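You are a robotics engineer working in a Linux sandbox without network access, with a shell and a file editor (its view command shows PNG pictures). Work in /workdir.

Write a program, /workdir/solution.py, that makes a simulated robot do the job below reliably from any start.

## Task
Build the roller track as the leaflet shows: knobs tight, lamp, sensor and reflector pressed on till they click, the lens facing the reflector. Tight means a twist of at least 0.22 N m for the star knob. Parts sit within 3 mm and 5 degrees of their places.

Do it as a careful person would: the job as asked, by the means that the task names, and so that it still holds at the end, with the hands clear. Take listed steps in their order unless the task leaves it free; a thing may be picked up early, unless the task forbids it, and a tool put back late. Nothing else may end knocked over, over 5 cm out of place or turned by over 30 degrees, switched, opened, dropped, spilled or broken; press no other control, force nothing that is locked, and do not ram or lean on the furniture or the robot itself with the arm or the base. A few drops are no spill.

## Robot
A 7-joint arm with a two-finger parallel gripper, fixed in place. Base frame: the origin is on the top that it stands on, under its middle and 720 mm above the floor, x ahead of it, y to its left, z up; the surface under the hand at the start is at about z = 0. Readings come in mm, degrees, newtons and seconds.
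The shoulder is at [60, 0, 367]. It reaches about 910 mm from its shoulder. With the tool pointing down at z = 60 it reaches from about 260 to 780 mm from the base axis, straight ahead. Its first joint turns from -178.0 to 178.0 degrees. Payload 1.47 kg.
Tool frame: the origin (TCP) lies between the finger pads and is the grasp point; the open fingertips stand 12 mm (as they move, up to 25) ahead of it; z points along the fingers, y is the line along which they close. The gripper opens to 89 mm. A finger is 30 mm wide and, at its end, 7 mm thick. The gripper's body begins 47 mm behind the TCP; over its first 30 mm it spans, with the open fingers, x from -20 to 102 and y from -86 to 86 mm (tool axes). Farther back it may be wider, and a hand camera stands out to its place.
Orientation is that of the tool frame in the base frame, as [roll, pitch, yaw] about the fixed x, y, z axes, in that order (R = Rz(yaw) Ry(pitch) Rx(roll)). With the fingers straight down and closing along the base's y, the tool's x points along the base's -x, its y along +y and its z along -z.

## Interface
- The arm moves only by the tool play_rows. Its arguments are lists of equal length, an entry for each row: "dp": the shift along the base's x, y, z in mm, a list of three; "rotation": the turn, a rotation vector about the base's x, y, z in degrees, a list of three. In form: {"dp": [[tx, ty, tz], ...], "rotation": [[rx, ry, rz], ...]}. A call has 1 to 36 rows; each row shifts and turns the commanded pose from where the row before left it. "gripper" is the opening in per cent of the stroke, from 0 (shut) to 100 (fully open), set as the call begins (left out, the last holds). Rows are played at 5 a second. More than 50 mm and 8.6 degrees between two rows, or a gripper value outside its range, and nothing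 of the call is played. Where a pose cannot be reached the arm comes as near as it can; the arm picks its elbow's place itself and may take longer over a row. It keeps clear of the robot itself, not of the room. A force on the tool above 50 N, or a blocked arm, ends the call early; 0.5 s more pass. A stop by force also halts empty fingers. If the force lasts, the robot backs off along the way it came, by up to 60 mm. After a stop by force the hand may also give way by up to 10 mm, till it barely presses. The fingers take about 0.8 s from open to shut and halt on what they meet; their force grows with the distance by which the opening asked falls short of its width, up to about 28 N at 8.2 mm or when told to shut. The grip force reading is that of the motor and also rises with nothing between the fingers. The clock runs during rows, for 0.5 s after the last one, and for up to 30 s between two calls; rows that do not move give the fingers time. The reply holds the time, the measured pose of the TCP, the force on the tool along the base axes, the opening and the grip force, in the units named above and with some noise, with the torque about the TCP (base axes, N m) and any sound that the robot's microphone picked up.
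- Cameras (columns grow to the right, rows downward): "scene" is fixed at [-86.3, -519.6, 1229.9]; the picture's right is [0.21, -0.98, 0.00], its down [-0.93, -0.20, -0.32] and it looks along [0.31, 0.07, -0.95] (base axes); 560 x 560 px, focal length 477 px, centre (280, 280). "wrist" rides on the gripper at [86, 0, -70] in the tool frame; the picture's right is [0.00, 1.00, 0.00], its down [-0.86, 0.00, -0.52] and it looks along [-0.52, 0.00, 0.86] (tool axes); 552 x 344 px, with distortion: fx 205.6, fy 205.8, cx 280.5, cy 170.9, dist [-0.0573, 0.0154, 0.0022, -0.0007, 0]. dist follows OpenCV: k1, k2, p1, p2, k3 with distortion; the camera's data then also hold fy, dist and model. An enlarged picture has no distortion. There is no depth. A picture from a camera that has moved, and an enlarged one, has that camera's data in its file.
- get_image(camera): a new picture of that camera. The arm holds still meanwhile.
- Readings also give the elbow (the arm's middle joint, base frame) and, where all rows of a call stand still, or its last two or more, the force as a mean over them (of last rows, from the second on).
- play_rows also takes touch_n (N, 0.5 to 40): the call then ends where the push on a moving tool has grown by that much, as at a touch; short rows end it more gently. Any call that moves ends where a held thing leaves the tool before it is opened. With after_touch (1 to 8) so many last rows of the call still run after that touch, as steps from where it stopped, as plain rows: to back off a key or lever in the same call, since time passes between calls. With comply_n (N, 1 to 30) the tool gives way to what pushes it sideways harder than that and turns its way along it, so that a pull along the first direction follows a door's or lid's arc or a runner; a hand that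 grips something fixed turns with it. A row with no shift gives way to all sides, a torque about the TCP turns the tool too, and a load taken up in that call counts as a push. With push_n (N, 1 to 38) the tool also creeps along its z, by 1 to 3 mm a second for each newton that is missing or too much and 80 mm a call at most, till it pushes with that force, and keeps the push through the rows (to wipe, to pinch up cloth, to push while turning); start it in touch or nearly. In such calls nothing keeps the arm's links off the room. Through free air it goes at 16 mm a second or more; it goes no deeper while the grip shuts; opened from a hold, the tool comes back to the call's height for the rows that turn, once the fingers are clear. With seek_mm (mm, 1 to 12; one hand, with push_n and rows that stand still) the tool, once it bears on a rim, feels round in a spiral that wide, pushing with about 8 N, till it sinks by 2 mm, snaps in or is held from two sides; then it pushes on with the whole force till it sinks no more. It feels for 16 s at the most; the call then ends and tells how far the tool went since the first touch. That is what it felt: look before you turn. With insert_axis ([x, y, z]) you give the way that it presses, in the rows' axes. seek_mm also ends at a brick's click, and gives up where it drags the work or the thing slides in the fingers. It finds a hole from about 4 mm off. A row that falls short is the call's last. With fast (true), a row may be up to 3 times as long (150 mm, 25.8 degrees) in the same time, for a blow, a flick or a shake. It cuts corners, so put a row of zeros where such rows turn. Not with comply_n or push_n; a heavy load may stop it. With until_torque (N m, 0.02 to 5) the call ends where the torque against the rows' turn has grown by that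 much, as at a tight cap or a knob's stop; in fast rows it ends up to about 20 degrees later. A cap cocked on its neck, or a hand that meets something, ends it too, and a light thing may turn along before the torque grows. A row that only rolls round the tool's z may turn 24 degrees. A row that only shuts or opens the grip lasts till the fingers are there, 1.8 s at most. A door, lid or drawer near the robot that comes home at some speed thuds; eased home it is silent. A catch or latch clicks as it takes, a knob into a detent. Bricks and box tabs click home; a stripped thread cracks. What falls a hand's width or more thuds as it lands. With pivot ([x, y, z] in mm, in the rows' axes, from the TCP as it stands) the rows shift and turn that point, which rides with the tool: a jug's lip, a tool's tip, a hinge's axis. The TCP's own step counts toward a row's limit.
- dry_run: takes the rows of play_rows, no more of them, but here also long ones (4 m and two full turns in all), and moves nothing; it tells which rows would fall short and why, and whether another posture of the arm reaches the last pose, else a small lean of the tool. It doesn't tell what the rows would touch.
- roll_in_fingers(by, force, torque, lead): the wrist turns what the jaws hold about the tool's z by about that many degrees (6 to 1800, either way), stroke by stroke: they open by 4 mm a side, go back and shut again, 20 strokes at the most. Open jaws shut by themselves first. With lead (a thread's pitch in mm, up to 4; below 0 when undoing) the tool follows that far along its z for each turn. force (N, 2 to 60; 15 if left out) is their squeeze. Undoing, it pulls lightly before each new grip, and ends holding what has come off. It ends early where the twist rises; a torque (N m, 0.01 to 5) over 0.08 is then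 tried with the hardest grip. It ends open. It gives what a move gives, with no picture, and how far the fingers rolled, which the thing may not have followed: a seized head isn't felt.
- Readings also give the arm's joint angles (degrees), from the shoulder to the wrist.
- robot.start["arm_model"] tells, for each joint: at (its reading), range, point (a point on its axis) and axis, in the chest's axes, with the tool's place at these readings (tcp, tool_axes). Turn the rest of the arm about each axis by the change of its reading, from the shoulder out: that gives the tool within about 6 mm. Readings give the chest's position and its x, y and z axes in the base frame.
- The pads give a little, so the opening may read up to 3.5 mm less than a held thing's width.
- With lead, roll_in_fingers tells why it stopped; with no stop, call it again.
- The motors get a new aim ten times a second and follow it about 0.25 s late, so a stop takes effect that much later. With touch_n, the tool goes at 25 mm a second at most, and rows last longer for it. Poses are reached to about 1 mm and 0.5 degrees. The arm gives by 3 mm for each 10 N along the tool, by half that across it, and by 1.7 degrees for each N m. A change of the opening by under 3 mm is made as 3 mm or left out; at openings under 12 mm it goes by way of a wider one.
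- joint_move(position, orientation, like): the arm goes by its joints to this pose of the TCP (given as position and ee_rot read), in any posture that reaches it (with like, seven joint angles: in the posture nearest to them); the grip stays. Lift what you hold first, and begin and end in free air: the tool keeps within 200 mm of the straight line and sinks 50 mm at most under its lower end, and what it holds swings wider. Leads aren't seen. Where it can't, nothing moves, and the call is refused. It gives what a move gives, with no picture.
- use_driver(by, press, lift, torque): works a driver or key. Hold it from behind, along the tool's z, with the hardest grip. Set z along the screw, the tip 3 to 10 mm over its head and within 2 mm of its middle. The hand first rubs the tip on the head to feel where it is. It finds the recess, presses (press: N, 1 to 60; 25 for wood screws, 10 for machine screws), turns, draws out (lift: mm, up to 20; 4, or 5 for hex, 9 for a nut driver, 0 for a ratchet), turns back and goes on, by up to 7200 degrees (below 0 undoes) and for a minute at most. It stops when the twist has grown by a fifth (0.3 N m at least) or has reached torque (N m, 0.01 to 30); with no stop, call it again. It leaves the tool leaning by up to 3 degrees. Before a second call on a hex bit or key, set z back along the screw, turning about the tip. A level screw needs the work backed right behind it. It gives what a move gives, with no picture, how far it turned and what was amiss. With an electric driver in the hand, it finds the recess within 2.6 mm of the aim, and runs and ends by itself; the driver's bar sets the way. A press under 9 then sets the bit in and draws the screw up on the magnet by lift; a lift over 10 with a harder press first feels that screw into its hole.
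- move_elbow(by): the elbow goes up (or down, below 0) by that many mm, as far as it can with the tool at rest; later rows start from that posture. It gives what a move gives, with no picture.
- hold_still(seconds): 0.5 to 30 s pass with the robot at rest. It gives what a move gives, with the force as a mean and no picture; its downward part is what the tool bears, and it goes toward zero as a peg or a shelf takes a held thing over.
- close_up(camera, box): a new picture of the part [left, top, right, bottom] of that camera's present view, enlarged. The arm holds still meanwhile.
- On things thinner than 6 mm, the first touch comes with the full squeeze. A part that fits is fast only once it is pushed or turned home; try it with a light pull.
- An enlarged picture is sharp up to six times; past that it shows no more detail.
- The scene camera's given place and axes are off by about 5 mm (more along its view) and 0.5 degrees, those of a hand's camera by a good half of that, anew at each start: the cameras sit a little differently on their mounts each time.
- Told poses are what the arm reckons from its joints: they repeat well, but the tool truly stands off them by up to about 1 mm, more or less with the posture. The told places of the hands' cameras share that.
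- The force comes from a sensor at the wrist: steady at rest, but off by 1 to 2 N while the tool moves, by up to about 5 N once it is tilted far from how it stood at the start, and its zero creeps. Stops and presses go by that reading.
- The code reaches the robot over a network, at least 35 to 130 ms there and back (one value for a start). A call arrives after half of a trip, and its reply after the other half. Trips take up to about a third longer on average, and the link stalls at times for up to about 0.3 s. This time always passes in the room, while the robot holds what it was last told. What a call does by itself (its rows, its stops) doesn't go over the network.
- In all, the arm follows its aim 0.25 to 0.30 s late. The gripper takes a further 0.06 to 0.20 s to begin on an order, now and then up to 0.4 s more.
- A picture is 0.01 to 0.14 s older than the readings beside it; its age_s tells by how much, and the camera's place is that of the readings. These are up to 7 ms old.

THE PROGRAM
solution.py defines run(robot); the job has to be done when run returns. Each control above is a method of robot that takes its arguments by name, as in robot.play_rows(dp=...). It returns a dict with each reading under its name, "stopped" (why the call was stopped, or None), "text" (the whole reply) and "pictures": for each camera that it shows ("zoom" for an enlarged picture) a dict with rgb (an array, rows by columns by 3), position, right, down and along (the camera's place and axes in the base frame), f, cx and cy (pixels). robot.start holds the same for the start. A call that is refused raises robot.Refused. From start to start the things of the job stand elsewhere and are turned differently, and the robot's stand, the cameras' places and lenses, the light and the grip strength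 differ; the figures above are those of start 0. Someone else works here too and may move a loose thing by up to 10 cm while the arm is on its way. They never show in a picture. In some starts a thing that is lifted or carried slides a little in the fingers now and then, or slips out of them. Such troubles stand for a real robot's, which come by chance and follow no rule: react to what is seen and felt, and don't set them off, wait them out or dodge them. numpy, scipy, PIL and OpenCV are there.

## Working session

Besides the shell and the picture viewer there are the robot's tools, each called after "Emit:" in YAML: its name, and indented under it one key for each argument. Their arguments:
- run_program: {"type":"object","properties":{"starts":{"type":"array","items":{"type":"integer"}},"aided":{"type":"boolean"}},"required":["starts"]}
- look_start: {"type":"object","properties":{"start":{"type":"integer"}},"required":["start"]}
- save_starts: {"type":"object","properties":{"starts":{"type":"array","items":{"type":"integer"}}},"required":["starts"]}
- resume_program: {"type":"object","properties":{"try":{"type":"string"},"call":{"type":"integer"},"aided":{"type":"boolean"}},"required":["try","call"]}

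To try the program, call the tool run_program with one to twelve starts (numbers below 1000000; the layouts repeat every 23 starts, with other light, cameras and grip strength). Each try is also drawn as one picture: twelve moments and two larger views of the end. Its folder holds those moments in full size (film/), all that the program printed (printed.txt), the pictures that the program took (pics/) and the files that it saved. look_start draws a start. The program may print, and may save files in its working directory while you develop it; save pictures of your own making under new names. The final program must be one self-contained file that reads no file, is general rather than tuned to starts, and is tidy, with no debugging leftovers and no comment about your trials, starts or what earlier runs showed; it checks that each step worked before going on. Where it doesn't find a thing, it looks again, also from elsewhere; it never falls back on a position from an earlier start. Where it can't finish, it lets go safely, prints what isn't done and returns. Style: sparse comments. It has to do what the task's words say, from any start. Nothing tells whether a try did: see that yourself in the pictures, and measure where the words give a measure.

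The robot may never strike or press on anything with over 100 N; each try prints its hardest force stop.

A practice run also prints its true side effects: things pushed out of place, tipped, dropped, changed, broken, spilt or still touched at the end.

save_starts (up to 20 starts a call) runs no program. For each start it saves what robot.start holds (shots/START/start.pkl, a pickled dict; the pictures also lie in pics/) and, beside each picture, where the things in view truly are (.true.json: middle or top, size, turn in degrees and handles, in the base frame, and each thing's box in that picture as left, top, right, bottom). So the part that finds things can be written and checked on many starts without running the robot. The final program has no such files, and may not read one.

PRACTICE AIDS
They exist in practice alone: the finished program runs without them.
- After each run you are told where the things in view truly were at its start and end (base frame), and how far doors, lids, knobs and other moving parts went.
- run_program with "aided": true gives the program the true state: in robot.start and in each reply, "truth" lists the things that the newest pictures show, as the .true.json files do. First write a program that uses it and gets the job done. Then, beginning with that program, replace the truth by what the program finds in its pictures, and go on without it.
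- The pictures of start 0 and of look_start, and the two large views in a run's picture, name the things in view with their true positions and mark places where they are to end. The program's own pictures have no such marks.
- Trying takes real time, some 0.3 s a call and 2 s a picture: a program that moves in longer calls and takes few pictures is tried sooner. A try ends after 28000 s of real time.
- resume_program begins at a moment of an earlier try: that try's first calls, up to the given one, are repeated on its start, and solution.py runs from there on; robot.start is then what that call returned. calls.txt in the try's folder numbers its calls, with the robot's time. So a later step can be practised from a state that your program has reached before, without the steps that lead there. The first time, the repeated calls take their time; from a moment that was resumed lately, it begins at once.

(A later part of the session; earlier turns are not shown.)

```bash
cd /workdir && cat src/e_arm.py src/f_plan.py
```

```text
# ---------------------------------------------------------------- the arm

DOWN = np.diag([1.0, -1.0, -1.0])
STILL = [0.0, 0.0, 0.0]


class Kinematics:
    """The arm's joints, with the elbow kept upright."""

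    def __init__(self, start):
        model = start["arm_model"]
        chest = pose(start["chest position"], np.array(start["chest axes"]).T)
        self.at = np.array(model["at"])
        self.points = put(chest, model["point"])
        self.axes = unit(np.array(model["axis"]) @ chest[:3, :3].T)
        self.tool = chest @ pose(model["tcp"], np.array(model["tool_axes"]).T)
        self.limits = np.array(model["range"]) + np.outer([5, 5, 5, 4, 20, 5, 12], [1, -1])
        self.limits[3, 0] = 24
        self.shoulder = self.points[1]

    def forward(self, q):
        R, t, points, axes = np.eye(3), np.zeros(3), np.empty((7, 3)), np.empty((7, 3))
        for k in range(7):
            points[k], axes[k] = R @ self.points[k] + t, R @ self.axes[k]
            R = R @ turn(self.axes[k], q[k] - self.at[k])
            t = points[k] - R @ self.points[k]
        return pose(t, R) @ self.tool, points, axes

    def may_reach(self, T):
        wrist = T[:3, 3] - 247 * T[:3, 2] - self.shoulder
        return norm(wrist - 76 * unit(wrist - (wrist @ T[:3, 2]) * T[:3, 2])) < 655

    def solve(self, T, seed=None):
        """The joint angles for a pose, or None."""
        if seed is None:
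            wrist = T[:3, 3] - 247 * T[:3, 2] - self.shoulder
            bend = np.degrees(np.arccos(np.clip((norm(wrist) - 76) / 660, 0.2, 0.97)))
            lift = 85 - bend - np.degrees(np.arcsin(unit(wrist)[2]))
            spin = wrap(heading(wrist) - heading(T[:3, 0]))
            q = np.array([heading(wrist), lift, 0, 2 * bend + 10, 0, max(170 - lift - 2 * bend, 25), spin])
        else:
            q = np.array(seed, float)
        for _ in range(25):
            now, points, axes = self.forward(q)
            R = T[:3, :3] @ now[:3, :3].T
            error = np.r_[(T[:3, 3] - now[:3, 3]) / 300, (R - R.T)[[2, 0, 1], [1, 2, 0]] / 2]
            if np.abs(error).max() < 1e-3:
                if seed is None:
                    q[6] = wrap(q[6])
                return q if np.all((q > self.limits[:, 0]) & (q < self.limits[:, 1])) and np.trace(R) > 2 else None
            J = np.r_[np.cross(axes, now[:3, 3] - points).T / 300, axes.T]
            J[:, 2] *= 0.15
            step = J.T @ np.linalg.solve(J @ J.T + 1e-4 * np.eye(6), error)
            step[2] *= 0.15
            q += np.degrees(step) * min(1, 0.4 / np.abs(step).max())
        return None

    def polar(self, T, roll):
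        """Bearing, radius, height, lean (two angles) and the spin nearest to the last joint's angle."""
        p = T[:3, 3] - self.shoulder * [1, 1, 0]
        R = turn(Z, -heading(p)) @ T[:3, :3]
        lean = unit(np.cross(-Z, R[:, 2])) * angle(-Z, R[:, 2])
        spin = -heading(Rotation.from_rotvec(-lean, degrees=True).apply(R[:, 0]))
        return np.array([heading(p), norm(p[:2]), p[2], lean[0], lean[1], roll + wrap(spin - roll)])

    def from_polar(self, bearing, radius, height, lean_x, lean_y, spin):
        lean = Rotation.from_rotvec([lean_x, lean_y, 0], degrees=True).as_matrix()
        return flat(*self.shoulder[:2], 0, bearing) @ pose((radius, 0, height), lean @ turn(Z, -spin) @ DOWN)


def between(A, B, share):
    R = Rotation.from_rotvec(rotvec(B @ inv(A)) * share, degrees=True).as_matrix()
    return pose(A[:3, 3] + share * (B[:3, 3] - A[:3, 3]), R @ A[:3, :3])


def row_count(A, B, step):
    return max(norm(B[:3, 3] - A[:3, 3]) / step, norm(rotvec(B @ inv(A))) / 8.0)


class Arm:
    def __init__(self, robot):
        self.robot = robot
        self.state = robot.start
        self.kin = Kinematics(robot.start)
        self.mount = np.eye(4)
        self.table = np.zeros(3)
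        self.camera = View(robot.start["pictures"]["wrist"])
        self.camera_place = inv(self.T) @ self.camera.told
        self.sounds = []

    @property
    def T(self):
        return pose(self.state["position"], Rotation.from_euler("xyz", self.state["ee_rot"], degrees=True).as_matrix())

    @property
    def joints(self):
        return np.array(self.state["joint angles"])

    @property
    def width(self):
        return self.state["grip_width"]

    @property
    def twist(self):
        return self.state["torque"][2]

    @property
    def force(self):
        return np.array(self.state.get("mean force", self.state["contact_force"]), float)

    def call(self, name, **arguments):
        self.state = getattr(self.robot, name)(**arguments)
        self.sounds += [str(self.state["heard"])] if "heard" in self.state else []
        trace(self, name, arguments)
        return self.state["stopped"]

    def rows(self, shifts, turns=None, opening=None, **options):
        """Plays rows, in as many calls as they need; gives the reason of a stop."""
        shifts = np.array(shifts, float).reshape(-1, 3)
        turns = np.zeros_like(shifts) if turns is None else np.array(turns, float)
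        if opening is not None:
            options["gripper"] = float(np.clip(100 * opening / STROKE, 0, 100))
        for k in np.array_split(np.arange(len(shifts)), (len(shifts) + 35) // 36):
            if self.call("play_rows", dp=shifts[k].tolist(), rotation=turns[k].tolist(), **options):
                break
        return self.state["stopped"]

    def steps(self, path, step, start=None):
        """Rows along the poses, starting and ending gently."""
        path = [self.T if start is None else start, *path]
        marks = np.cumsum([0] + [row_count(a, b, step) + 1e-6 for a, b in zip(path, path[1:])])
        count = int(np.ceil(marks[-1]))
        pace = np.ones(count) if count < 3 else np.r_[0.4, np.ones(count), 0.4]
        poses = [path[0]]
        for mark in np.cumsum(pace) / pace.sum() * marks[-1]:
            k = min(np.searchsorted(marks, mark), len(path) - 1)
            poses.append(between(path[k - 1], path[k], (mark - marks[k - 1]) / (marks[k] - marks[k - 1])))
        return ([b[:3, 3] - a[:3, 3] for a, b in zip(poses, poses[1:])],
                [rotvec(b @ inv(a)) for a, b in zip(poses, poses[1:])])

    def follow(self, path, step=40, **options):
        return self.rows(*self.steps(path, step), **options)

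    def push(self, force, rows=6, **options):
        return self.rows([STILL] * rows, push_n=force, insert_axis=[0, 0, -1], **options)

    def swivel(self, point, degrees, step, sink=0.0, **options):
        """Turns the tool clockwise about the vertical through a point."""
        count = int(np.ceil(abs(degrees) / step))
        poses = [flat(*point[:2], -sink * k, -degrees * k) @ flat(*-point[:2]) @ self.T for k in np.linspace(0, 1, count + 1)]
        return self.rows(np.diff([T[:3, 3] for T in poses], axis=0), [-Z * degrees / count] * count, **options)

    def grip(self, opening):
        self.rows([STILL], opening=opening)

    def wait(self, seconds=0.5):
        self.call("hold_still", seconds=seconds)

    def reposture(self, T):
        q = self.kin.solve(T)
        self.call("joint_move", position=T[:3, 3].tolist(), like=q.tolist(),
                  orientation=Rotation.from_matrix(T[:3, :3]).as_euler("xyz", degrees=True).tolist())

    def picture(self, box):
        picture = self.robot.close_up(camera="wrist", box=[int(b) for b in box])["pictures"]["zoom"]
        view = View(picture, self.mount, self.T, round(self.width))
        view.table = self.table
        record(picture, self)
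        return view

    def look(self, points):
        """An enlarged picture that takes in the points, as far as the camera sees them."""
        self.camera.told = self.T @ self.camera_place
        size = self.camera.size
        pixels = np.clip(self.camera.project(points), 0, size)
        low, high = pixels.min(0), pixels.max(0)
        half = np.minimum(np.maximum((high - low) / 2 + 8, 30), (170, 130))
        half = np.minimum(np.maximum(half, half[::-1] * 0.7), size / 2)
        middle = np.clip((low + high) / 2, half, size - half)
        return self.picture([*(middle - half), *(middle + half)])
# ---------------------------------------------------------------- planning

BACK_OFF = 75.0
REGRIP = 6.0  # the cost of setting a part down to take it anew


class Hold:
    """Where the pads take a part: a point, the line across (or the axis of a round piece), the width there,
    and how far the fingertips pass that point. A hold with a max_tilt is good for fitting the part."""

    def __init__(self, centre, line, width, bites, cost=0.0, max_tilt=-1, round_=False):
        self.centre, self.line, self.width = np.array(centre, float), line, width
        self.bites, self.cost, self.max_tilt, self.round = bites, cost, max_tilt, round_

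    def fits(self, tilt, slide):
        return abs(tilt) <= self.max_tilt and not slide


ROLLER_HOLDS = ([Hold((x, 0, 0), X, 30, (11, 8, 5.5), abs(x) / 10, 30 if abs(x) < 30 else -1, True) for x in (0, 15, -15, 32, -32, 47, -47)]
                + [Hold((x, 0, 0), X, 8, (9, 6), 9, round_=True) for x in (72, -72)])
HOLDS = {
    "steel roller": ROLLER_HOLDS,
    "brake roller": ROLLER_HOLDS,
    "guide rail": [Hold((x, -20, 14), Y, 4, (5, 2, -1), abs(x) / 12, -1 if x else 0) for x in (0, 25, -25, 50, -50)],
    "star knob": [Hold((0, 0, 28), Z, 30, (6, 3, 0.5), 0, 24, True), Hold((0, 0, 24), Z, 30, (12, 6), round_=True)],
    "end stop": [Hold((x, 0, 30), Y, 24, (12, 6, 0), abs(x) / 10, -1 if x else 0) for x in (0, 20, -20, 42, -42)],
    "reflector": [Hold((0, 0.1, 41), Y, 9, (12, 7), 0, 0), Hold((0, 0, 40), Z, 26, (12, 7), 1.5, round_=True)],
    "light sensor": [Hold((0, 0, 38), X, 22, (13, 8), 0, 0), Hold((0, 0, 36), Z, 30, (12, 7), 1.5, round_=True)],
    "signal lamp": [Hold((0, 0, 28), Z, 30, (10, 7), 0, 0, True)],
}
SYMMETRY = {"steel roller": 180, "brake roller": 180, "end stop": 180, "star knob": 15, "signal lamp": 15}


@functools.lru_cache(maxsize=None)
def hand_points(width, fine=True):
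    solids = finger_solids(width)
    tips, rest = solids[0::4] + solids[1::4], solids[2::4] + solids[3::4] + HAND_SOLIDS
    return np.vstack([skin(tips, 5 if fine else 14), skin(rest, 14 if fine else 28)])


@functools.lru_cache(maxsize=None)
def part_points(kind):
    return skin(BULKS[kind].solids, 10)


def clearance(points, bodies, limit):
    low, high = points.min(0), points.max(0)
    for bulk, T in bodies:
        centre = put(T, bulk.centre)
        if norm(centre - np.clip(centre, low, high)) < bulk.radius + limit:
            limit = min(limit, bulk.gap(put(inv(T), points), limit).min())
            if limit < -3:
                break
    return limit


def swept(points, direction, distances):
    return (points + np.multiply.outer(distances, direction)[:, None]).reshape(-1, 3)


def crowding(gap):
    return 8 / gap - 1 if gap > 0.7 else np.inf


class Grasp:
    def __init__(self, T, hold, opening, in_hand, direct, lift, cost):
        self.T, self.hold, self.opening, self.in_hand = T, hold, opening, in_hand
        self.direct, self.lift, self.cost = direct, lift, cost

    @property
    def above(self):
        return shifted(self.T, -BACK_OFF * self.T[:3, 2])


class World:
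    """What is known of the table, and which moves it allows."""

    def __init__(self, kin, frame, ground, fixtures):
        self.kin, self.frame, self.ground = kin, frame, ground
        self.fixtures = [(STAND, np.eye(4))] + fixtures
        self.things = []

    def bodies(self, *without):
        return [(FRAME_BULK, self.frame), *self.fixtures] + [(t.bulk, t.T) for t in self.things if t not in without]

    def loose(self, kind=None):
        return [t for t in self.things if not t.fitted and kind in (None, t.kind)]

    def in_frame(self, thing):
        return OPENING.gap(put(inv(self.frame), thing.centre)[None], 10)[0] < 5

    def masks(self):
        return [body for body in self.fixtures if body[0] is not TRAY_BULK]

    def intrusion(self, points):
        """How deep the points reach into things that have no name."""
        return max(0.0, (self.ground.chart.at(self.ground.clutter, points) - points[:, 2]).max())

    def posture(self, T, seed=None):
        q = self.kin.solve(T, seed) if self.kin.may_reach(T) else None
        if q is None:
            return None
        forearm = np.linspace(*self.kin.forward(q)[1][[3, 5]], 8)
        return q if clearance(forearm, self.fixtures[1:], 70) > 65 else None

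    def stances(self, thing):
        """Rows of (cost, hold, tool axes before tilting, tilt, lean, slide along the pads), cheapest first."""
        rows = []
        for hold in HOLDS[thing.kind]:
            line, leans = thing.T[:3, :3] @ hold.line, range(-36, 37, 6)
            if hold.round and abs(line[2]) > 0.7:
                across = [(thing.T[:3, :3] @ turn(Z, a) @ Y, 0.02 * abs(wrap(a, 60)) * (thing.kind == "star knob"))
                          for a in range(0, 360, 15)]
                leans = range(-18, 19, 6)
            elif hold.round:
                across = [(s * turn(line, a) @ unit(np.cross(line, Z)), abs(a) / 12) for a in range(-32, 33, 8) for s in (1, -1)]
                leans = [0]
            else:
                across = [(line, 0), (-line, 0)] * int(abs(line[2]) < 0.7)
            slides = (0, 7, -7) if thing.shape.radius < 40 else [0]
            for y, cost in across:
                z = unit(-Z + y[2] * y)
                R = np.c_[np.cross(y, z), y, z]
                for tilt, lean, slide in itertools.product(range(-48, 49, 6), leans, slides):
                    extra = abs(tilt) / 10 + abs(lean) / 4 + abs(slide) / 4 + REGRIP * (not hold.fits(tilt, slide))
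                    rows.append((hold.cost + cost + extra, hold, R, tilt, lean, slide))
        return sorted(rows, key=lambda row: row[0])

    def grasp(self, thing, target=None, ignore=(), near=None, worst=30.0):
        """The best way to take a thing; direct if it can be fitted at the target in that grip."""
        bodies = [b for b in self.bodies(thing, *ignore) if norm(put(b[1], b[0].centre) - thing.centre) < b[0].radius + 380]
        best, seats = None, {}
        for cost, hold, R, tilt, lean, slide in self.stances(thing):
            if cost >= worst:
                break
            square = pose(put(thing.T, hold.centre), R @ turn(Y, tilt))
            if near is not None:
                cost += min(norm(rotvec(square @ inv(near))) / 100, 0.8)
            for bite in hold.bites:
                offset = pose((slide, 0, bite - tip_depth(hold.width)))
                T = square @ pose(R=turn(X, lean)) @ offset
                total = cost + (hold.bites[0] - bite) / 4
                if total >= worst or not self.kin.may_reach(T):
                    continue
                in_hand = inv(square @ offset) @ thing.T
                direct = hold.fits(tilt, slide) and target is not None
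                if direct:
                    key = id(hold), tilt, bite, hold.round or in_hand[:3, :3].round(1).tobytes()
                    if key not in seats:
                        seats[key] = self.seating(thing, in_hand, hold.width, target)[0]
                    direct, total = seats[key] < REGRIP, total + min(seats[key], REGRIP)
                total += 5 * sum(row_count(T, failed, 10) < 1.5 for failed in thing.failed)
                shut = put(T, hand_points(round(hold.width)))
                if total >= worst or shut[:, 2].min() < 1.9:
                    continue
                fit_cost, opening = self.entry(thing, T, hold.width, bodies, worst - total)
                if opening is None:
                    continue
                q = self.posture(T)
                if q is None or self.posture(shifted(T, -BACK_OFF * T[:3, 2]), q) is None:
                    break
                lift_cost, lift = self.exit(thing, T, shut, q, bodies)
                total += fit_cost + lift_cost + max(0, abs(q[6]) - 130) / 30 + min(self.intrusion(shut), 80) / 10
                if total < worst:
                    worst, best = total, Grasp(T, hold, opening, in_hand, direct, lift, total)
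        return best

    def entry(self, thing, T, width, bodies, worst):
        """The cost and the opening with which the fingers get down round a thing."""
        best = worst, None
        shut = clearance(put(T, hand_points(round(width))), bodies, 8)
        for spare in (22, 32, 14, 9) if crowding(shut) < worst else ():
            opening = round(width + spare)
            points = swept(put(T, hand_points(opening)), -T[:3, 2], [0, 7, 16, 30, 50, BACK_OFF])
            own = clearance(points[points[:, 2] < 120], [(thing.bulk, thing.T)], 8)
            cost = 0.5 * crowding(own + 1) + (spare != 22) * 0.1
            if cost < best[0]:
                cost += crowding(clearance(points, bodies, shut))
                best = min(best, (cost, opening), key=lambda pair: pair[0])
        return best

    def exit(self, thing, T, hand, q, bodies):
        """The cost and the direction of the first lift."""
        points = np.vstack([hand[::2], put(thing.T, part_points(thing.kind))])
        best = np.inf, None
        for direction in (Z, unit(Z - T[:3, 2]), -T[:3, 2]):
            gap = clearance(swept(points, direction, [12, 22, 34, 48, BACK_OFF]), bodies, 4)
            if gap > -1.5 and 1 - gap / 4 < best[0] - 0.1 and self.posture(shifted(T, BACK_OFF * direction), q) is not None:
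                best = 1 - gap / 4, direction
        return best

    def variants(self, kind, in_hand, place):
        """The tool's poses that put a held part at a place."""
        if "roller" in kind:
            x = in_hand[:3, 0]
            y = unit(np.cross(-Z, x))
            in_hand = pose(in_hand[:3, 3], np.c_[x, y, np.cross(x, y)])
        return [place @ flat(0, 0, 0, yaw) @ inv(in_hand) for yaw in range(0, 360, SYMMETRY.get(kind, 360))]

    def seat_cost(self, thing, T, width):
        """How hard it is for the hand to come down to a pose and let go there, and the last joint's angle."""
        q = self.posture(T)
        if q is None or self.posture(shifted(T, 45 * Z), q) is None:
            return np.inf, 0
        points = swept(put(T, hand_points(round(width) + 10)), Z, [0, 12, 30])
        return crowding(1 + clearance(points, self.bodies(thing), 7)) / 3, q[6]

    def seating(self, thing, in_hand, width, target, near=None):
        """The cost and the tool's pose for fitting a held part at the target; the cost is infinite if it can't be."""
        if thing.kind == "star knob":
            T, span = self.stroke(thing, in_hand, target)
            return (240 / span - 1) / 2 if span else np.inf, T
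        rows = []
        for T in self.variants(thing.kind, in_hand, target):
            cost, roll = self.seat_cost(thing, T, width)
            rows.append((cost + max(0, abs(roll) - 110) / 30 + (0 if near is None else abs(roll - near) / 150), T))
        return min(rows, key=lambda row: row[0])

    def stroke(self, knob, in_hand, target):
        """The tool's pose at which the longest clockwise stroke on a knob begins, and that stroke's angle."""
        poses = self.variants(knob.kind, in_hand, target)[::-1]
        step = 360 // len(poses)
        free = [self.seat_cost(knob, T, 34)[0] < 2 for T in poses] * 2
        runs = [(free[k:k + len(poses)] + [False]).index(False) - 1 for k in range(len(poses))]
        first = int(np.argmax(runs))
        span = int(np.clip(runs[first] * step // 60 * 60, 0, 240))
        return poses[(first + (runs[first] - span // step) // 2) % len(poses)], span

    def parking(self, thing, in_hand, width):
        """The tool's pose that sets a held part down on the bare table, where it is easy to take, or None."""
        chart, bodies = self.ground.chart, self.bodies(thing)
        free = (self.ground.clutter == 0) & (self.ground.top > 0) & ~chart.covered(bodies, [2, 15, 30, TOP - 2, 80], 4)
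        free &= ~chart.covered([(OPENING, self.frame)], [TOP - 2], 4)
        room = cv2.distanceTransform(free.astype("u1"), cv2.DIST_L2, 3) * chart.cell
        spots = chart.xy[::2, ::2][room[::2, ::2] > 30]
        radius = norm(spots - self.kin.shoulder[:2])
        half = (thing.shape.vertices.max(0) - thing.shape.vertices.min(0)) / 2
        spine = np.outer(np.linspace(-1, 1, 9), X * max(half[0] - half[1], 0))
        rows = []
        for yaw in range(0, 360, 15):
            least = chart.at(room, spots[:, None] + (spine @ turn(Z, yaw).T)[:, :2]).min(1) - half[1]
            cost = (np.clip(60 - least, 0, None) / 8 + (norm(spots - thing.centre[:2]) + norm(spots - self.frame[:2, 3])) / 300
                    + np.clip(np.abs(radius - 470) - 130, 0, None) / 15)
            rows += [(cost[k], flat(*spots[k], 15 * ("roller" in thing.kind), yaw)) for k in np.argsort(cost)[:150:5] if least[k] > 12]
        best = np.inf, None
        for cost, place in sorted(rows, key=lambda row: row[0]):
            if cost >= best[0]:
                break
            T = self.variants(thing.kind, in_hand, place)[0]
            q = self.posture(T)
            if q is None or self.posture(shifted(T, BACK_OFF * Z), q) is None:
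                continue
            hand = put(T, hand_points(round(width) + 20, False))
            points = np.vstack([swept(hand, Z, [0, 30, BACK_OFF]), swept(hand, -T[:3, 2], [30, BACK_OFF])])
            cost += 3 * crowding(clearance(points, bodies, 20) / 2.5) + abs(q[6]) / 150 + self.intrusion(hand) / 10
            if cost < best[0] and self.grasp(Thing(thing.kind, place), ignore=[thing], worst=3):
                best = cost, T
        return best[1]

    def route(self, start, roll, goal, load, bodies):
        """The lowest clear path round the shoulder between two poses, for the load's points (tool frame), or None."""
        q = self.kin.solve(goal)
        if q is None:
            return None
        a, b = self.kin.polar(start, roll), self.kin.polar(goal, q[6])

        def margin(poses):
            points = np.vstack([put(T, load) for T in poses])
            return min(clearance(points, bodies, 16), points[:, 2].min(), 16 - self.intrusion(points) / 4)

        needed = min(margin([start]), margin([goal])) - 1.5
        for height, bulge in [(0, 0)] + list(itertools.product((120, 150, 190, 240, 300, 350, 410), (0, 1))):
            knots = [a, a.copy(), (a + b) / 2, b.copy(), b]
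            for knot in knots[1:4]:
                knot[2] = max(knot[2], height)
            if bulge:
                knots[2][[1, 3, 4]] = 420, 0, 0
            line = [a]
            for u, v in zip(knots, knots[1:]):
                count = np.abs((v - u) * [np.radians(max(u[1], v[1])), 1, 1, 3, 3, 2.5]).max() / 24
                line += list(np.linspace(u, v, int(np.ceil(count)) + 1)[1:])
            poses = [self.kin.from_polar(*x) for x in line[1:]] or [goal]
            if margin(poses) < needed:
                continue
            seed = q
            for T in poses[:0:-2]:
                seed = self.posture(T, seed * [1, 1, 0, 1, 1, 1, 1])
                if seed is None:
                    break
            else:
                return poses
        return None
```

```bash
cd /workdir && cat src/g_job.py src/z_dbg.py
```

```text
# ---------------------------------------------------------------- the job

class Step:
    """A part's place on the frame, the height over it at which the part begins to go on, and at which it then rests."""

    def __init__(self, kind, place, lead_in, rest=0):
        self.kind, self.place, self.lead_in, self.rest = kind, place, lead_in, rest
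        self.thing = None


def leaflet_steps():
    return ([Step("steel roller", flat(u, 0, TOP - 8, 90), 23) for u in SLOTS[:5]]
            + [Step("brake roller", flat(SLOTS[5], 0, TOP - 8, 90), 23)]
            + [Step("guide rail", flat(0, 80, TOP), 16), Step("guide rail", flat(0, -80, TOP, 180), 16)]
            + [Step("star knob", flat(u, v, TOP + 3), 13, THREAD) for u, v in STUDS]
            + [Step("end stop", flat(PIN_U, 0, TOP, 90), 26),
               Step("reflector", flat(PEG_U, SIDE_V, TOP, 180), 15, 1),
               Step("light sensor", flat(PEG_U, -SIDE_V, TOP), 15, 1),
               Step("signal lamp", flat(SOCKET_U, SIDE_V, TOP), 12, 1)])


THREAD = 6.2  # mm, at one turn each
TIGHT = 0.22  # N m
CLICKING = ("reflector", "light sensor", "signal lamp")
NUDGES = [(0, 0), (0, 0), (1.5, 0), (-1.5, 0), (0, 1.5), (0, -1.5)]


class Trouble(Exception):
    """A step didn't go as it should."""


class Job:
    def __init__(self, robot):
        self.arm = Arm(robot)
        self.kin = self.arm.kin
        self.steps = leaflet_steps()
        self.world = None
        self.held = self.grasp = self.in_hand = None
        self.focus = self.arm.T[:3, 3]

    # ------------------------------------------------------------ looking

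    def wide_views(self):
        width, height = self.arm.camera.size
        self.arm.wait()
        return [self.arm.picture((left, 0, left + 0.58 * width, 0.58 * height)) for left in (0, 0.42 * width)]

    def sweep(self, centre):
        """Wide pictures from high stops round the shoulder, with the camera first to one side and then to the other."""
        arm, views = self.arm, []
        bearing = np.clip(heading(centre - self.kin.shoulder), -90, 25)
        stops = [(bearing + b, 450, 380, 0, 0, 90) for b in (75, 45, 15, -15, -42)]
        stops += [(bearing + b, 450, 380, 0, 0, -90) for b in (-45, -15, 15, 45, 75)]
        if self.world:
            self.travel(self.kin.from_polar(*stops[0]), STROKE)
        else:
            arm.follow([shifted(arm.T, Z * (400 - arm.T[2, 3]))], opening=STROKE)
            arm.reposture(self.kin.from_polar(*stops[0]))
        for stop in stops:
            line = np.linspace(self.kin.polar(arm.T, arm.joints[6]), stop, 12)
            arm.follow([self.kin.from_polar(*x) for x in line[1:]])
            views += self.wide_views()
        return views

    def survey(self):
        arm = self.arm
        scene = View(arm.robot.start["pictures"]["scene"])
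        blue = np.argwhere(scene.rgb[..., 2] > 1.5 * scene.rgb[..., 0] + 10)[:, ::-1]
        guesses = [np.median(scene.on_level(blue, TOP), 0)] if len(blue) > 50 else []
        for centre in guesses + [self.kin.from_polar(b, 400, 0, 0, 0, 0)[:3, 3] for b in (-30, -90, 25)]:
            views = self.sweep(centre)
            arm.table[:] = table_colour(views, centre)
            frame = find_frame(views, centre)
            if frame is not None:
                break
        else:
            raise Trouble("the frame isn't in sight")
        ground = Ground(views, frame)
        self.world = World(self.kin, frame, ground, find_fixtures(ground, frame))
        self.update(views, put(frame, (40, 0, 0)), 640)
        self.gauge(nearest_views(views, FRAME, frame, []))

    def gauge(self, views):
        """Close views of the frame from all sides settle its pose and the hand camera's."""
        arm, world = self.arm, self.world
        goals = [world.frame @ flat(u, 0, 150, yaw) @ pose(R=DOWN) for u, yaw in ((100, 90), (100, 0), (-40, 270), (-40, 180))]
        for goal in sorted((T for T in goals if world.posture(T) is not None), key=lambda T: world.posture(T)[6]):
            self.travel(goal, STROKE)
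            arm.wait()
            views.append(arm.picture(np.tile(arm.camera.size, 2) * [0.19, 0, 0.81, 0.62]))
        world.frame = calibrate(views, world.frame, 4, blockers=[(t.shape, t.T) for t in world.things])[0]
        log("  frame", world.frame[:2, 3], heading(world.frame[:3, 0]))

    def update(self, views, centre, half):
        """Brings the loose things up to date with new pictures of a region."""
        world = self.world
        for thing in world.loose():
            others = world.bodies(thing)
            if sum(shown(view, thing.shape, thing.T, others) > 0.7 for view in views) > 1:
                seen = match(views, thing.kind, [thing.T], others, 5)
                log(f"  check {thing.kind} {seen.centre.round()} score {seen.score:.2f}")
                thing.T = seen.T
                if seen.score < 0.3:
                    world.things.remove(thing)
        chart = Chart(views, centre, half, 3, world.masks())
        for kind, spec in KINDS.items():
            missing = spec.count - sum(t.kind == kind for t in world.things)
            if missing:
                world.things += find_parts(chart, world.ground, kind, missing, world.bodies())
        world.ground.explain(world.bodies())
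        log("  known", [(t.kind.split()[-1], *t.centre.round().astype(int).tolist(), round(heading(t.T[:3, 0])), round(float(t.score), 2)) for t in world.loose()])

    def look_round(self, place):
        offset = (place - self.kin.shoulder)[:2]
        views = []
        for spin in np.array([80, -80]) * (1 if self.arm.joints[6] > 0 else -1):
            self.travel(self.kin.from_polar(heading(offset), np.clip(norm(offset), 340, 580), 310, 0, 0, spin), STROKE)
            views += self.wide_views()
        self.update(views, place, 300)

    def find(self, kind):
        """The loose part of a kind that is best taken next."""
        world = self.world
        if not world.loose(kind):
            centre = put(world.frame, (40, 0, 0))
            self.update(self.sweep(centre), centre, 640)
        if not world.loose(kind):
            raise Trouble(f"the {kind} isn't in sight")
        return min(world.loose(kind), key=lambda t: (len(t.failed), not world.in_frame(t), norm(t.centre - self.arm.T[:3, 3])))

    def close_view(self, thing):
        self.arm.wait()
        return self.arm.look(put(thing.T, swept(thing.shape.vertices, X, [-12, 12])))

    def sight(self, thing):
        """Updates a loose thing's pose from close by."""
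        view = self.close_view(thing)
        yaws = (0, 30) if thing.kind == "star knob" else (0,) if thing.kind not in CLICKING[:2] else (0, 25, -25, 90, 180, 270)
        seen = match([view], thing.kind, [thing.T @ flat(0, 0, 0, yaw) for yaw in yaws], self.world.bodies(thing), 7)
        log(f"  sight {thing.kind} {seen.centre.round(1)} moved {untwist(inv(thing.T) @ seen.T).round(1)} score {seen.score:.2f}")
        show(view, [(thing.shape, seen.T)])
        if seen.score < 0.38:
            raise Trouble(f"the {thing.kind} isn't where it was")
        thing.T = seen.T

    def inspect(self):
        """Updates the held part's pose in the hand; it may have slid between the pads."""
        arm, thing = self.arm, self.held
        arm.wait()
        self.check_grip()
        T = arm.T @ self.in_hand
        view = arm.look(put(T, swept(thing.shape.vertices, Z, [-8, 8])))
        about = pose(put(T, self.grasp.hold.centre), arm.T[:3, :3])
        long = thing.shape.radius > 40
        fits = []
        for spread, reach, doubt in (([2, 0, 2 * long, 0, 2 * long, 0], 3, 0), ([6, 0, 6, 0, 10, 0], 10, 0.12)):
            found, quality, _ = fit([view], thing.shape, T, spread, reach, about=about)
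            fits.append((quality * np.sqrt(agreement([view], thing.shape, found)) - doubt, found))
            log(f"  in hand {thing.kind} change {untwist(inv(about) @ found @ inv(T) @ about)[::2].round(1)} score {fits[-1][0] + doubt:.2f}")
        thing.T = max(fits, key=lambda row: row[0])[1]
        show(view, [(thing.shape, thing.T)])
        self.in_hand = inv(arm.T) @ thing.T

    def confirm(self, step):
        """Looks whether a part that was let go sits in its place."""
        thing = step.thing
        view, others = self.close_view(thing), self.world.bodies(thing)
        T, quality, _ = fit([view], thing.shape, thing.T, [2, 2, 0, 0, 0, 30 if thing.kind == "star knob" else 2], 3, others)
        tones = agreement([view], thing.shape, T, others)
        log(f"  confirm {thing.kind} off {untwist(inv(thing.T) @ T).round(1)} quality {quality:.2f} tones {tones:.2f}")
        show(view, [(thing.shape, T)])

    # ------------------------------------------------------------ moving

    def check_grip(self):
        if self.held and self.arm.width < 0.4 * self.grasp.hold.width:
            self.focus = self.arm.T[:3, 3]
            raise Trouble(f"the {self.held.kind} slipped out")

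    def move(self, path, step, **options):
        """A move through free air."""
        stop = self.arm.follow(path, step, **options)
        self.check_grip()
        if stop:
            raise Trouble(stop)

    def travel(self, goal, opening=None):
        arm = self.arm
        load = hand_points(round(max(arm.width, opening or 0)), False)
        if self.held:
            load = np.vstack([load, put(self.in_hand, part_points(self.held.kind))])
        path = self.world.route(arm.T, arm.joints[6], goal, load, self.world.bodies(self.held))
        if path is None:
            raise Trouble("there is no clear way")
        self.move(path, 32 if self.held else 42, opening=opening)
        if abs(arm.joints[2]) > 25:
            arm.call("move_elbow", by=200)
        if row_count(arm.T, goal, 20) > 0.3:
            raise Trouble("the arm fell short")

    def pick(self, thing, target=None):
        """Takes a thing up; tells whether it can be fitted at the target in that grip."""
        arm, self.focus = self.arm, thing.centre
        for looks in range(5):
            grasp = self.world.grasp(thing, target, near=arm.T)
            if grasp is None:
                raise Trouble(f"there is no way to grip the {thing.kind}")
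            log(f"  grasp {thing.kind} cost {grasp.cost:.1f} hold {grasp.hold.centre} open {grasp.opening} direct {grasp.direct} z {grasp.T[:3, 2].round(2)}")
            if looks and row_count(arm.T, grasp.above, 12) < 1.6:
                break
            self.travel(grasp.above, grasp.opening)
            self.sight(thing)
        thing.failed.append(grasp.T)
        self.move([grasp.above], 15, opening=grasp.opening)
        arm.follow([between(grasp.above, grasp.T, 0.4)], 12, touch_n=6) or arm.follow([grasp.T], 12, touch_n=6)
        if norm(arm.T[:3, 3] - grasp.T[:3, 3]) > 3:
            raise Trouble("the fingers met something")
        arm.grip(0)
        if not 0.6 * grasp.hold.width < arm.width < grasp.hold.width + 12:
            arm.grip(grasp.opening)
            raise Trouble(f"the fingers missed the {thing.kind}")
        self.held, self.grasp, self.in_hand = thing, grasp, grasp.in_hand
        self.move([shifted(arm.T, BACK_OFF * grasp.lift)], 14)
        thing.failed.clear()
        self.inspect()
        return grasp.direct

    def release(self, spare=12):
        arm = self.arm
        self.held.T, self.held = arm.T @ self.in_hand, None
        arm.grip(self.grasp.hold.width + spare)
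        arm.follow([shifted(arm.T, -60 * arm.T[:3, 2])], 18)

    def park(self):
        """Sets the held part down on the bare table."""
        arm, thing = self.arm, self.held
        for _ in range(3):
            T = self.world.parking(thing, self.in_hand, self.grasp.hold.width)
            if T is None:
                break
            self.travel(shifted(T, 50 * Z))
            arm.follow([shifted(T, -8 * Z)], 10, touch_n=4)
            self.check_grip()
            if arm.T[2, 3] - T[2, 3] < 12:
                self.release(20)
                thing.T = flat(*thing.T[:2, 3], 15 * ("roller" in thing.kind), heading(thing.T[:3, 0]))
                return
            self.world.ground.unknown |= self.world.ground.chart.covered([(thing.bulk, T @ self.in_hand)], [10], 40)
            self.world.ground.explain([])
            self.move([shifted(T, 90 * Z)], 14)
        raise Trouble(f"there is no room to set the {thing.kind} down")

    def back_off(self):
        """Frees the hand after a trouble."""
        arm = self.arm
        if self.held and arm.width < 0.4 * self.grasp.hold.width:
            self.world.things.remove(self.held)
            self.held = None
        if arm.T[2, 3] < 140:
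            arm.follow([shifted(arm.T, 50 * (Z if self.held else -arm.T[:3, 2]))], 12)
        if self.held:
            self.inspect()
            self.park()

    # ------------------------------------------------------------ fitting

    def lower(self, step):
        """Sets the held part onto its place, feeling for the way in."""
        arm, world, thing = self.arm, self.world, self.held
        target = world.frame @ step.place
        self.focus = target[:3, 3]
        cost, T = world.seating(thing, self.in_hand, self.grasp.hold.width, target, arm.joints[6])
        if cost == np.inf:
            raise Trouble(f"the {thing.kind} can't be fitted in this grip")
        self.travel(shifted(T, (step.lead_in + 22) * Z))
        for nudge in NUDGES:
            self.inspect()
            T = min(world.variants(thing.kind, self.in_hand, target @ flat(*nudge)), key=lambda V: row_count(V, arm.T, 1e3))
            if world.posture(T) is None:
                break
            for above in (12, 4):
                self.move([shifted(T, (step.lead_in + above) * Z)], 10)
            arm.follow([shifted(T, -5 * Z)], 3, touch_n=4)
            log("  touch", (arm.T @ self.in_hand)[:3, 3] - target[:3, 3])
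            if arm.T[2, 3] - T[2, 3] > step.rest + 2.5:
                arm.push(6, comply_n=1.5) if thing.shape.radius > 40 else arm.push(9, seek_mm=4)
                log("  felt", (arm.T @ self.in_hand)[:3, 3] - target[:3, 3])
            self.check_grip()
            if arm.T[2, 3] - T[2, 3] < step.rest + 3:
                return
            self.move([shifted(arm.T, (T[2, 3] + step.lead_in + 22 - arm.T[2, 3]) * Z)], 10)
        raise Trouble(f"the {thing.kind} won't go on")

    def is_fast(self):
        """Tries the held part with a light pull."""
        arm = self.arm
        arm.rows([Z] * 4)
        stop = arm.rows([Z] * 5, touch_n=3)
        arm.wait()
        log("  pull", arm.force, stop)
        return arm.force[2] < -2.2

    def press(self):
        arm = self.arm
        for force in (12, 19, 25, 31, 37):
            if any("snap" in sound or "click" in sound for sound in arm.sounds):
                return
            arm.push(force, 8)
        if not arm.sounds and not self.is_fast():
            raise Trouble(f"the {self.held.kind} doesn't click on")

    def tighten(self, step):
        """Screws the held knob down, stroke by stroke, till it is tight or the pads begin to ride over its lobes."""
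        arm, knob = self.arm, self.held
        target = self.world.frame @ step.place
        axis, width = target[:3, 3], arm.width
        start, span = self.world.stroke(knob, self.grasp.in_hand, shifted(target, 1.5 * Z))
        if not span:
            raise Trouble("there is no room to turn the knob")
        arm.swivel(axis, span, 8, push_n=5, comply_n=2, insert_axis=[0, 0, -1])
        turned, used, twists = span, span, [0, 0, 0]
        while turned < 360 * (THREAD + 3) and max(twists) < 0.34:
            if used > span - 6:
                arm.grip(width + 14)
                back = 60 * round(used / 60)
                arm.swivel(axis, -back, 22, fast=True)
                used -= back
                arm.follow([flat(*axis[:2], 0, wrap(heading(arm.T[:3, 0]) - heading(start[:3, 0]))) @ flat(*-axis[:2]) @ start], 10)
                arm.grip(0)
                if not width - 3 < arm.width < width + 6:
                    raise Trouble("the knob came off")
            before, by = heading(arm.T[:3, 0]), 4 if arm.twist > 0.06 or arm.state["stopped"] else span - used
            arm.swivel(axis, by, 8, by / 360, until_torque=0.12)
            gone = (before - heading(arm.T[:3, 0]) + 30) % 360 - 30
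            turned, used = turned + gone, used + gone
            twists.append(arm.twist)
            log(f"  turned {turned:.0f} twist {arm.twist} width {arm.width}")
            if np.median(twists[-3:]) > 0.3 or (arm.width > width + 0.8 and max(twists) > TIGHT):
                break
        if max(twists) < TIGHT:
            raise Trouble("the knob doesn't get tight")

    def install(self, step):
        world = self.world
        thing, target = self.find(step.kind), world.frame @ step.place
        for _ in range(3):
            if self.pick(thing, target):
                break
            self.park()
        else:
            raise Trouble(f"there is no grip for fitting the {step.kind}")
        self.arm.sounds.clear()
        self.lower(step)
        if step.kind == "star knob":
            self.tighten(step)
        elif step.kind in CLICKING:
            self.press()
        self.release()
        step.thing, thing.fitted, thing.T = thing, True, target
        self.confirm(step)

    def clear_frame(self):
        """Takes out what lies in the frame, before the rollers close it; one steel roller can go straight in."""
        inside = sorted(filter(self.world.in_frame, self.world.loose()), key=lambda t: t.kind == "steel roller")
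        for thing in inside:
            if thing is not inside[-1] or thing.kind != "steel roller":
                self.pick(thing)
                self.park()

    def attempt(self, step):
        for tries in range(7):
            try:
                if tries:
                    self.back_off()
                    self.look_round(self.focus)
                if "roller" in step.kind:
                    self.clear_frame()
                return self.install(step)
            except Trouble as trouble:
                log("TROUBLE", trouble)
                reason = trouble
        raise reason

    def build(self):
        if not self.world:  #dbg
            self.survey()
        for step in self.steps:
            if step.thing: continue  #dbg
            checkpoint(self, self.steps.index(step))
            self.attempt(step)
        checkpoint(self, len(self.steps))

    def finish(self):
        """Lets go of whatever is held and lifts the hand clear."""
        arm = self.arm
        if self.held:
            arm.follow([shifted(arm.T, -arm.T[2, 3] * Z)], 10, touch_n=4)
            self.release()
        arm.follow([shifted(arm.T, Z * max(220 - arm.T[2, 3], 0))], 25)


def run(robot):
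    job = Job(robot)
    try:
        job.build()
    except (Trouble, robot.Refused) as trouble:
        left = [step.kind for step in job.steps if not step.thing]
        print(f"Stopped, because {trouble}. Not fitted: {', '.join(left)}.")
    job.finish()
import pickle, time
SHOTS = []
LOG = None
def log(*a):
    global LOG
    if LOG is None: LOG = open('log.txt', 'w')
    print(*a, file=LOG, flush=True)
def record(picture, arm):
    p = dict(picture); p['tool'] = arm.T; p['width'] = round(arm.width); p['mount'] = arm.mount.copy(); p['table'] = arm.table.copy(); p['t'] = arm.state['t']
    log(f'    # picture {len(SHOTS)}')
    SHOTS.append(p)
def trace(arm, name, a):
    r = arm.state
    o = {k: (round(v, 1) if isinstance(v, float) else v) for k, v in a.items() if k not in ('dp', 'rotation', 'like', 'position', 'orientation')}
    d = np.round(np.sum(a['dp'], 0), 1).tolist() if 'dp' in a else ''
    extra = {k: v for k, v in r.items() if k not in ('stopped', 'text', 't', 'position', 'ee_rot', 'contact_force', 'torque', 'grip_width', 'gripper_force', 'joint angles', 'elbow', "joints allow a turn about the tool's z of", 'chest position', 'chest axes', 'truth', 'pictures', 'mean force')}
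    log(f"    . {r['t']} {name[:5]} {d} {o} p{r['position']} r{r['ee_rot']} F{r.get('mean force', r['contact_force'])} T{r['torque']} w{r['grip_width']}/{r['gripper_force']} q{np.round(r['joint angles']).astype(int).tolist()} {r['stopped'] or ''} {extra or ''}".replace(', ', ' '))
def dump():
    pickle.dump([p | dict(rgb=cv2.imencode('.webp', p['rgb'], [cv2.IMWRITE_WEBP_QUALITY, 101])[1]) for p in SHOTS], open('shots.pkl', 'wb'))
SHOWN = []
def show(v, items, blockers=()):
    im = v.rgb.copy()
    for shape, T in items:
        eye = put(inv(T), v.eye); P, _, _, _, _, con = shape.outline(eye, 6 * norm(eye - shape.centre) / v.f); P = put(T, P)
        ok = ~v.hidden(P, blockers) & v.shows(P)
        for (a, b), c in zip(v.project(P[ok]), con[ok]):
            cv2.circle(im, (int(a * 16), int(b * 16)), 14, (0, 255, 0) if c else (255, 0, 255), -1, cv2.LINE_AA, 4)
    cv2.imwrite(f'fit{len(SHOTS) - 1:03d}.jpg', im[..., ::-1])
class Counted:
    def __init__(self, robot, n=0): self.r, self.n, self.start, self.Refused = robot, n, robot.start, robot.Refused
    def __getattr__(self, name):
        def f(**a):
            self.n += 1
            return getattr(self.r, name)(**a)
        return f
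def checkpoint(job, k):
    w = job.world; views, clear = w.ground.chart.views, w.ground.chart.clear; w.ground.chart.views = w.ground.chart.clear = []
    d = dict(k=k, calls=job.arm.robot.n, frame=w.frame, ground=w.ground.__dict__ | dict(chart=w.ground.chart.__dict__), fixtures=[(b is LEAFLET_BULK, T) for b, T in w.fixtures[1:]],
             things=[(t.kind, t.T, t.fitted) for t in w.things], mount=job.arm.mount, table=job.arm.table, start=job.arm.robot.start,
             steps=[w.things.index(s.thing) if s.thing else None for s in job.steps])
    pickle.dump(d, open(f'state{k:02d}.pkl', 'wb')); log(f'STEP {k} {job.steps[k].kind if k < 16 else "end"} calls {job.arm.robot.n} t {job.arm.state["t"]}')
    w.ground.chart.views, w.ground.chart.clear = views, clear
def restore(robot, path):
    d = pickle.load(open(path, 'rb')); r = Counted(robot, d['calls']); r.start = d['start']; job = Job(r)
    job.arm.mount[:] = d['mount']; job.arm.table[:] = d['table']; job.arm.wait()
    job.world = world_from(d, job.kin)
    for s, k in zip(job.steps, d['steps']): s.thing = None if k is None else job.world.things[k]
    return job
def world_from(d, kin=None):
    g = Ground.__new__(Ground); g.__dict__ = dict(d['ground']); g.chart = Chart.__new__(Chart); g.chart.__dict__ = d['ground']['chart']
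    w = World(kin or Kinematics(d['start']), d['frame'], g, [(LEAFLET_BULK if l else TRAY_BULK, T) for l, T in d['fixtures']])
    for kind, T, fitted in d['things']:
        w.things.append(Thing(kind, T)); w.things[-1].fitted = fitted
    return w
RESUME = None
def run(robot):
    import traceback
    job = restore(robot, RESUME) if RESUME else Job(Counted(robot))
    try:
        job.build()
    except Exception as e:
        log(traceback.format_exc()); print('FAILED', repr(e)[:200], sum(bool(s.thing) for s in job.steps))
    try: job.finish()
    except Exception: log(traceback.format_exc())
    dump()
```

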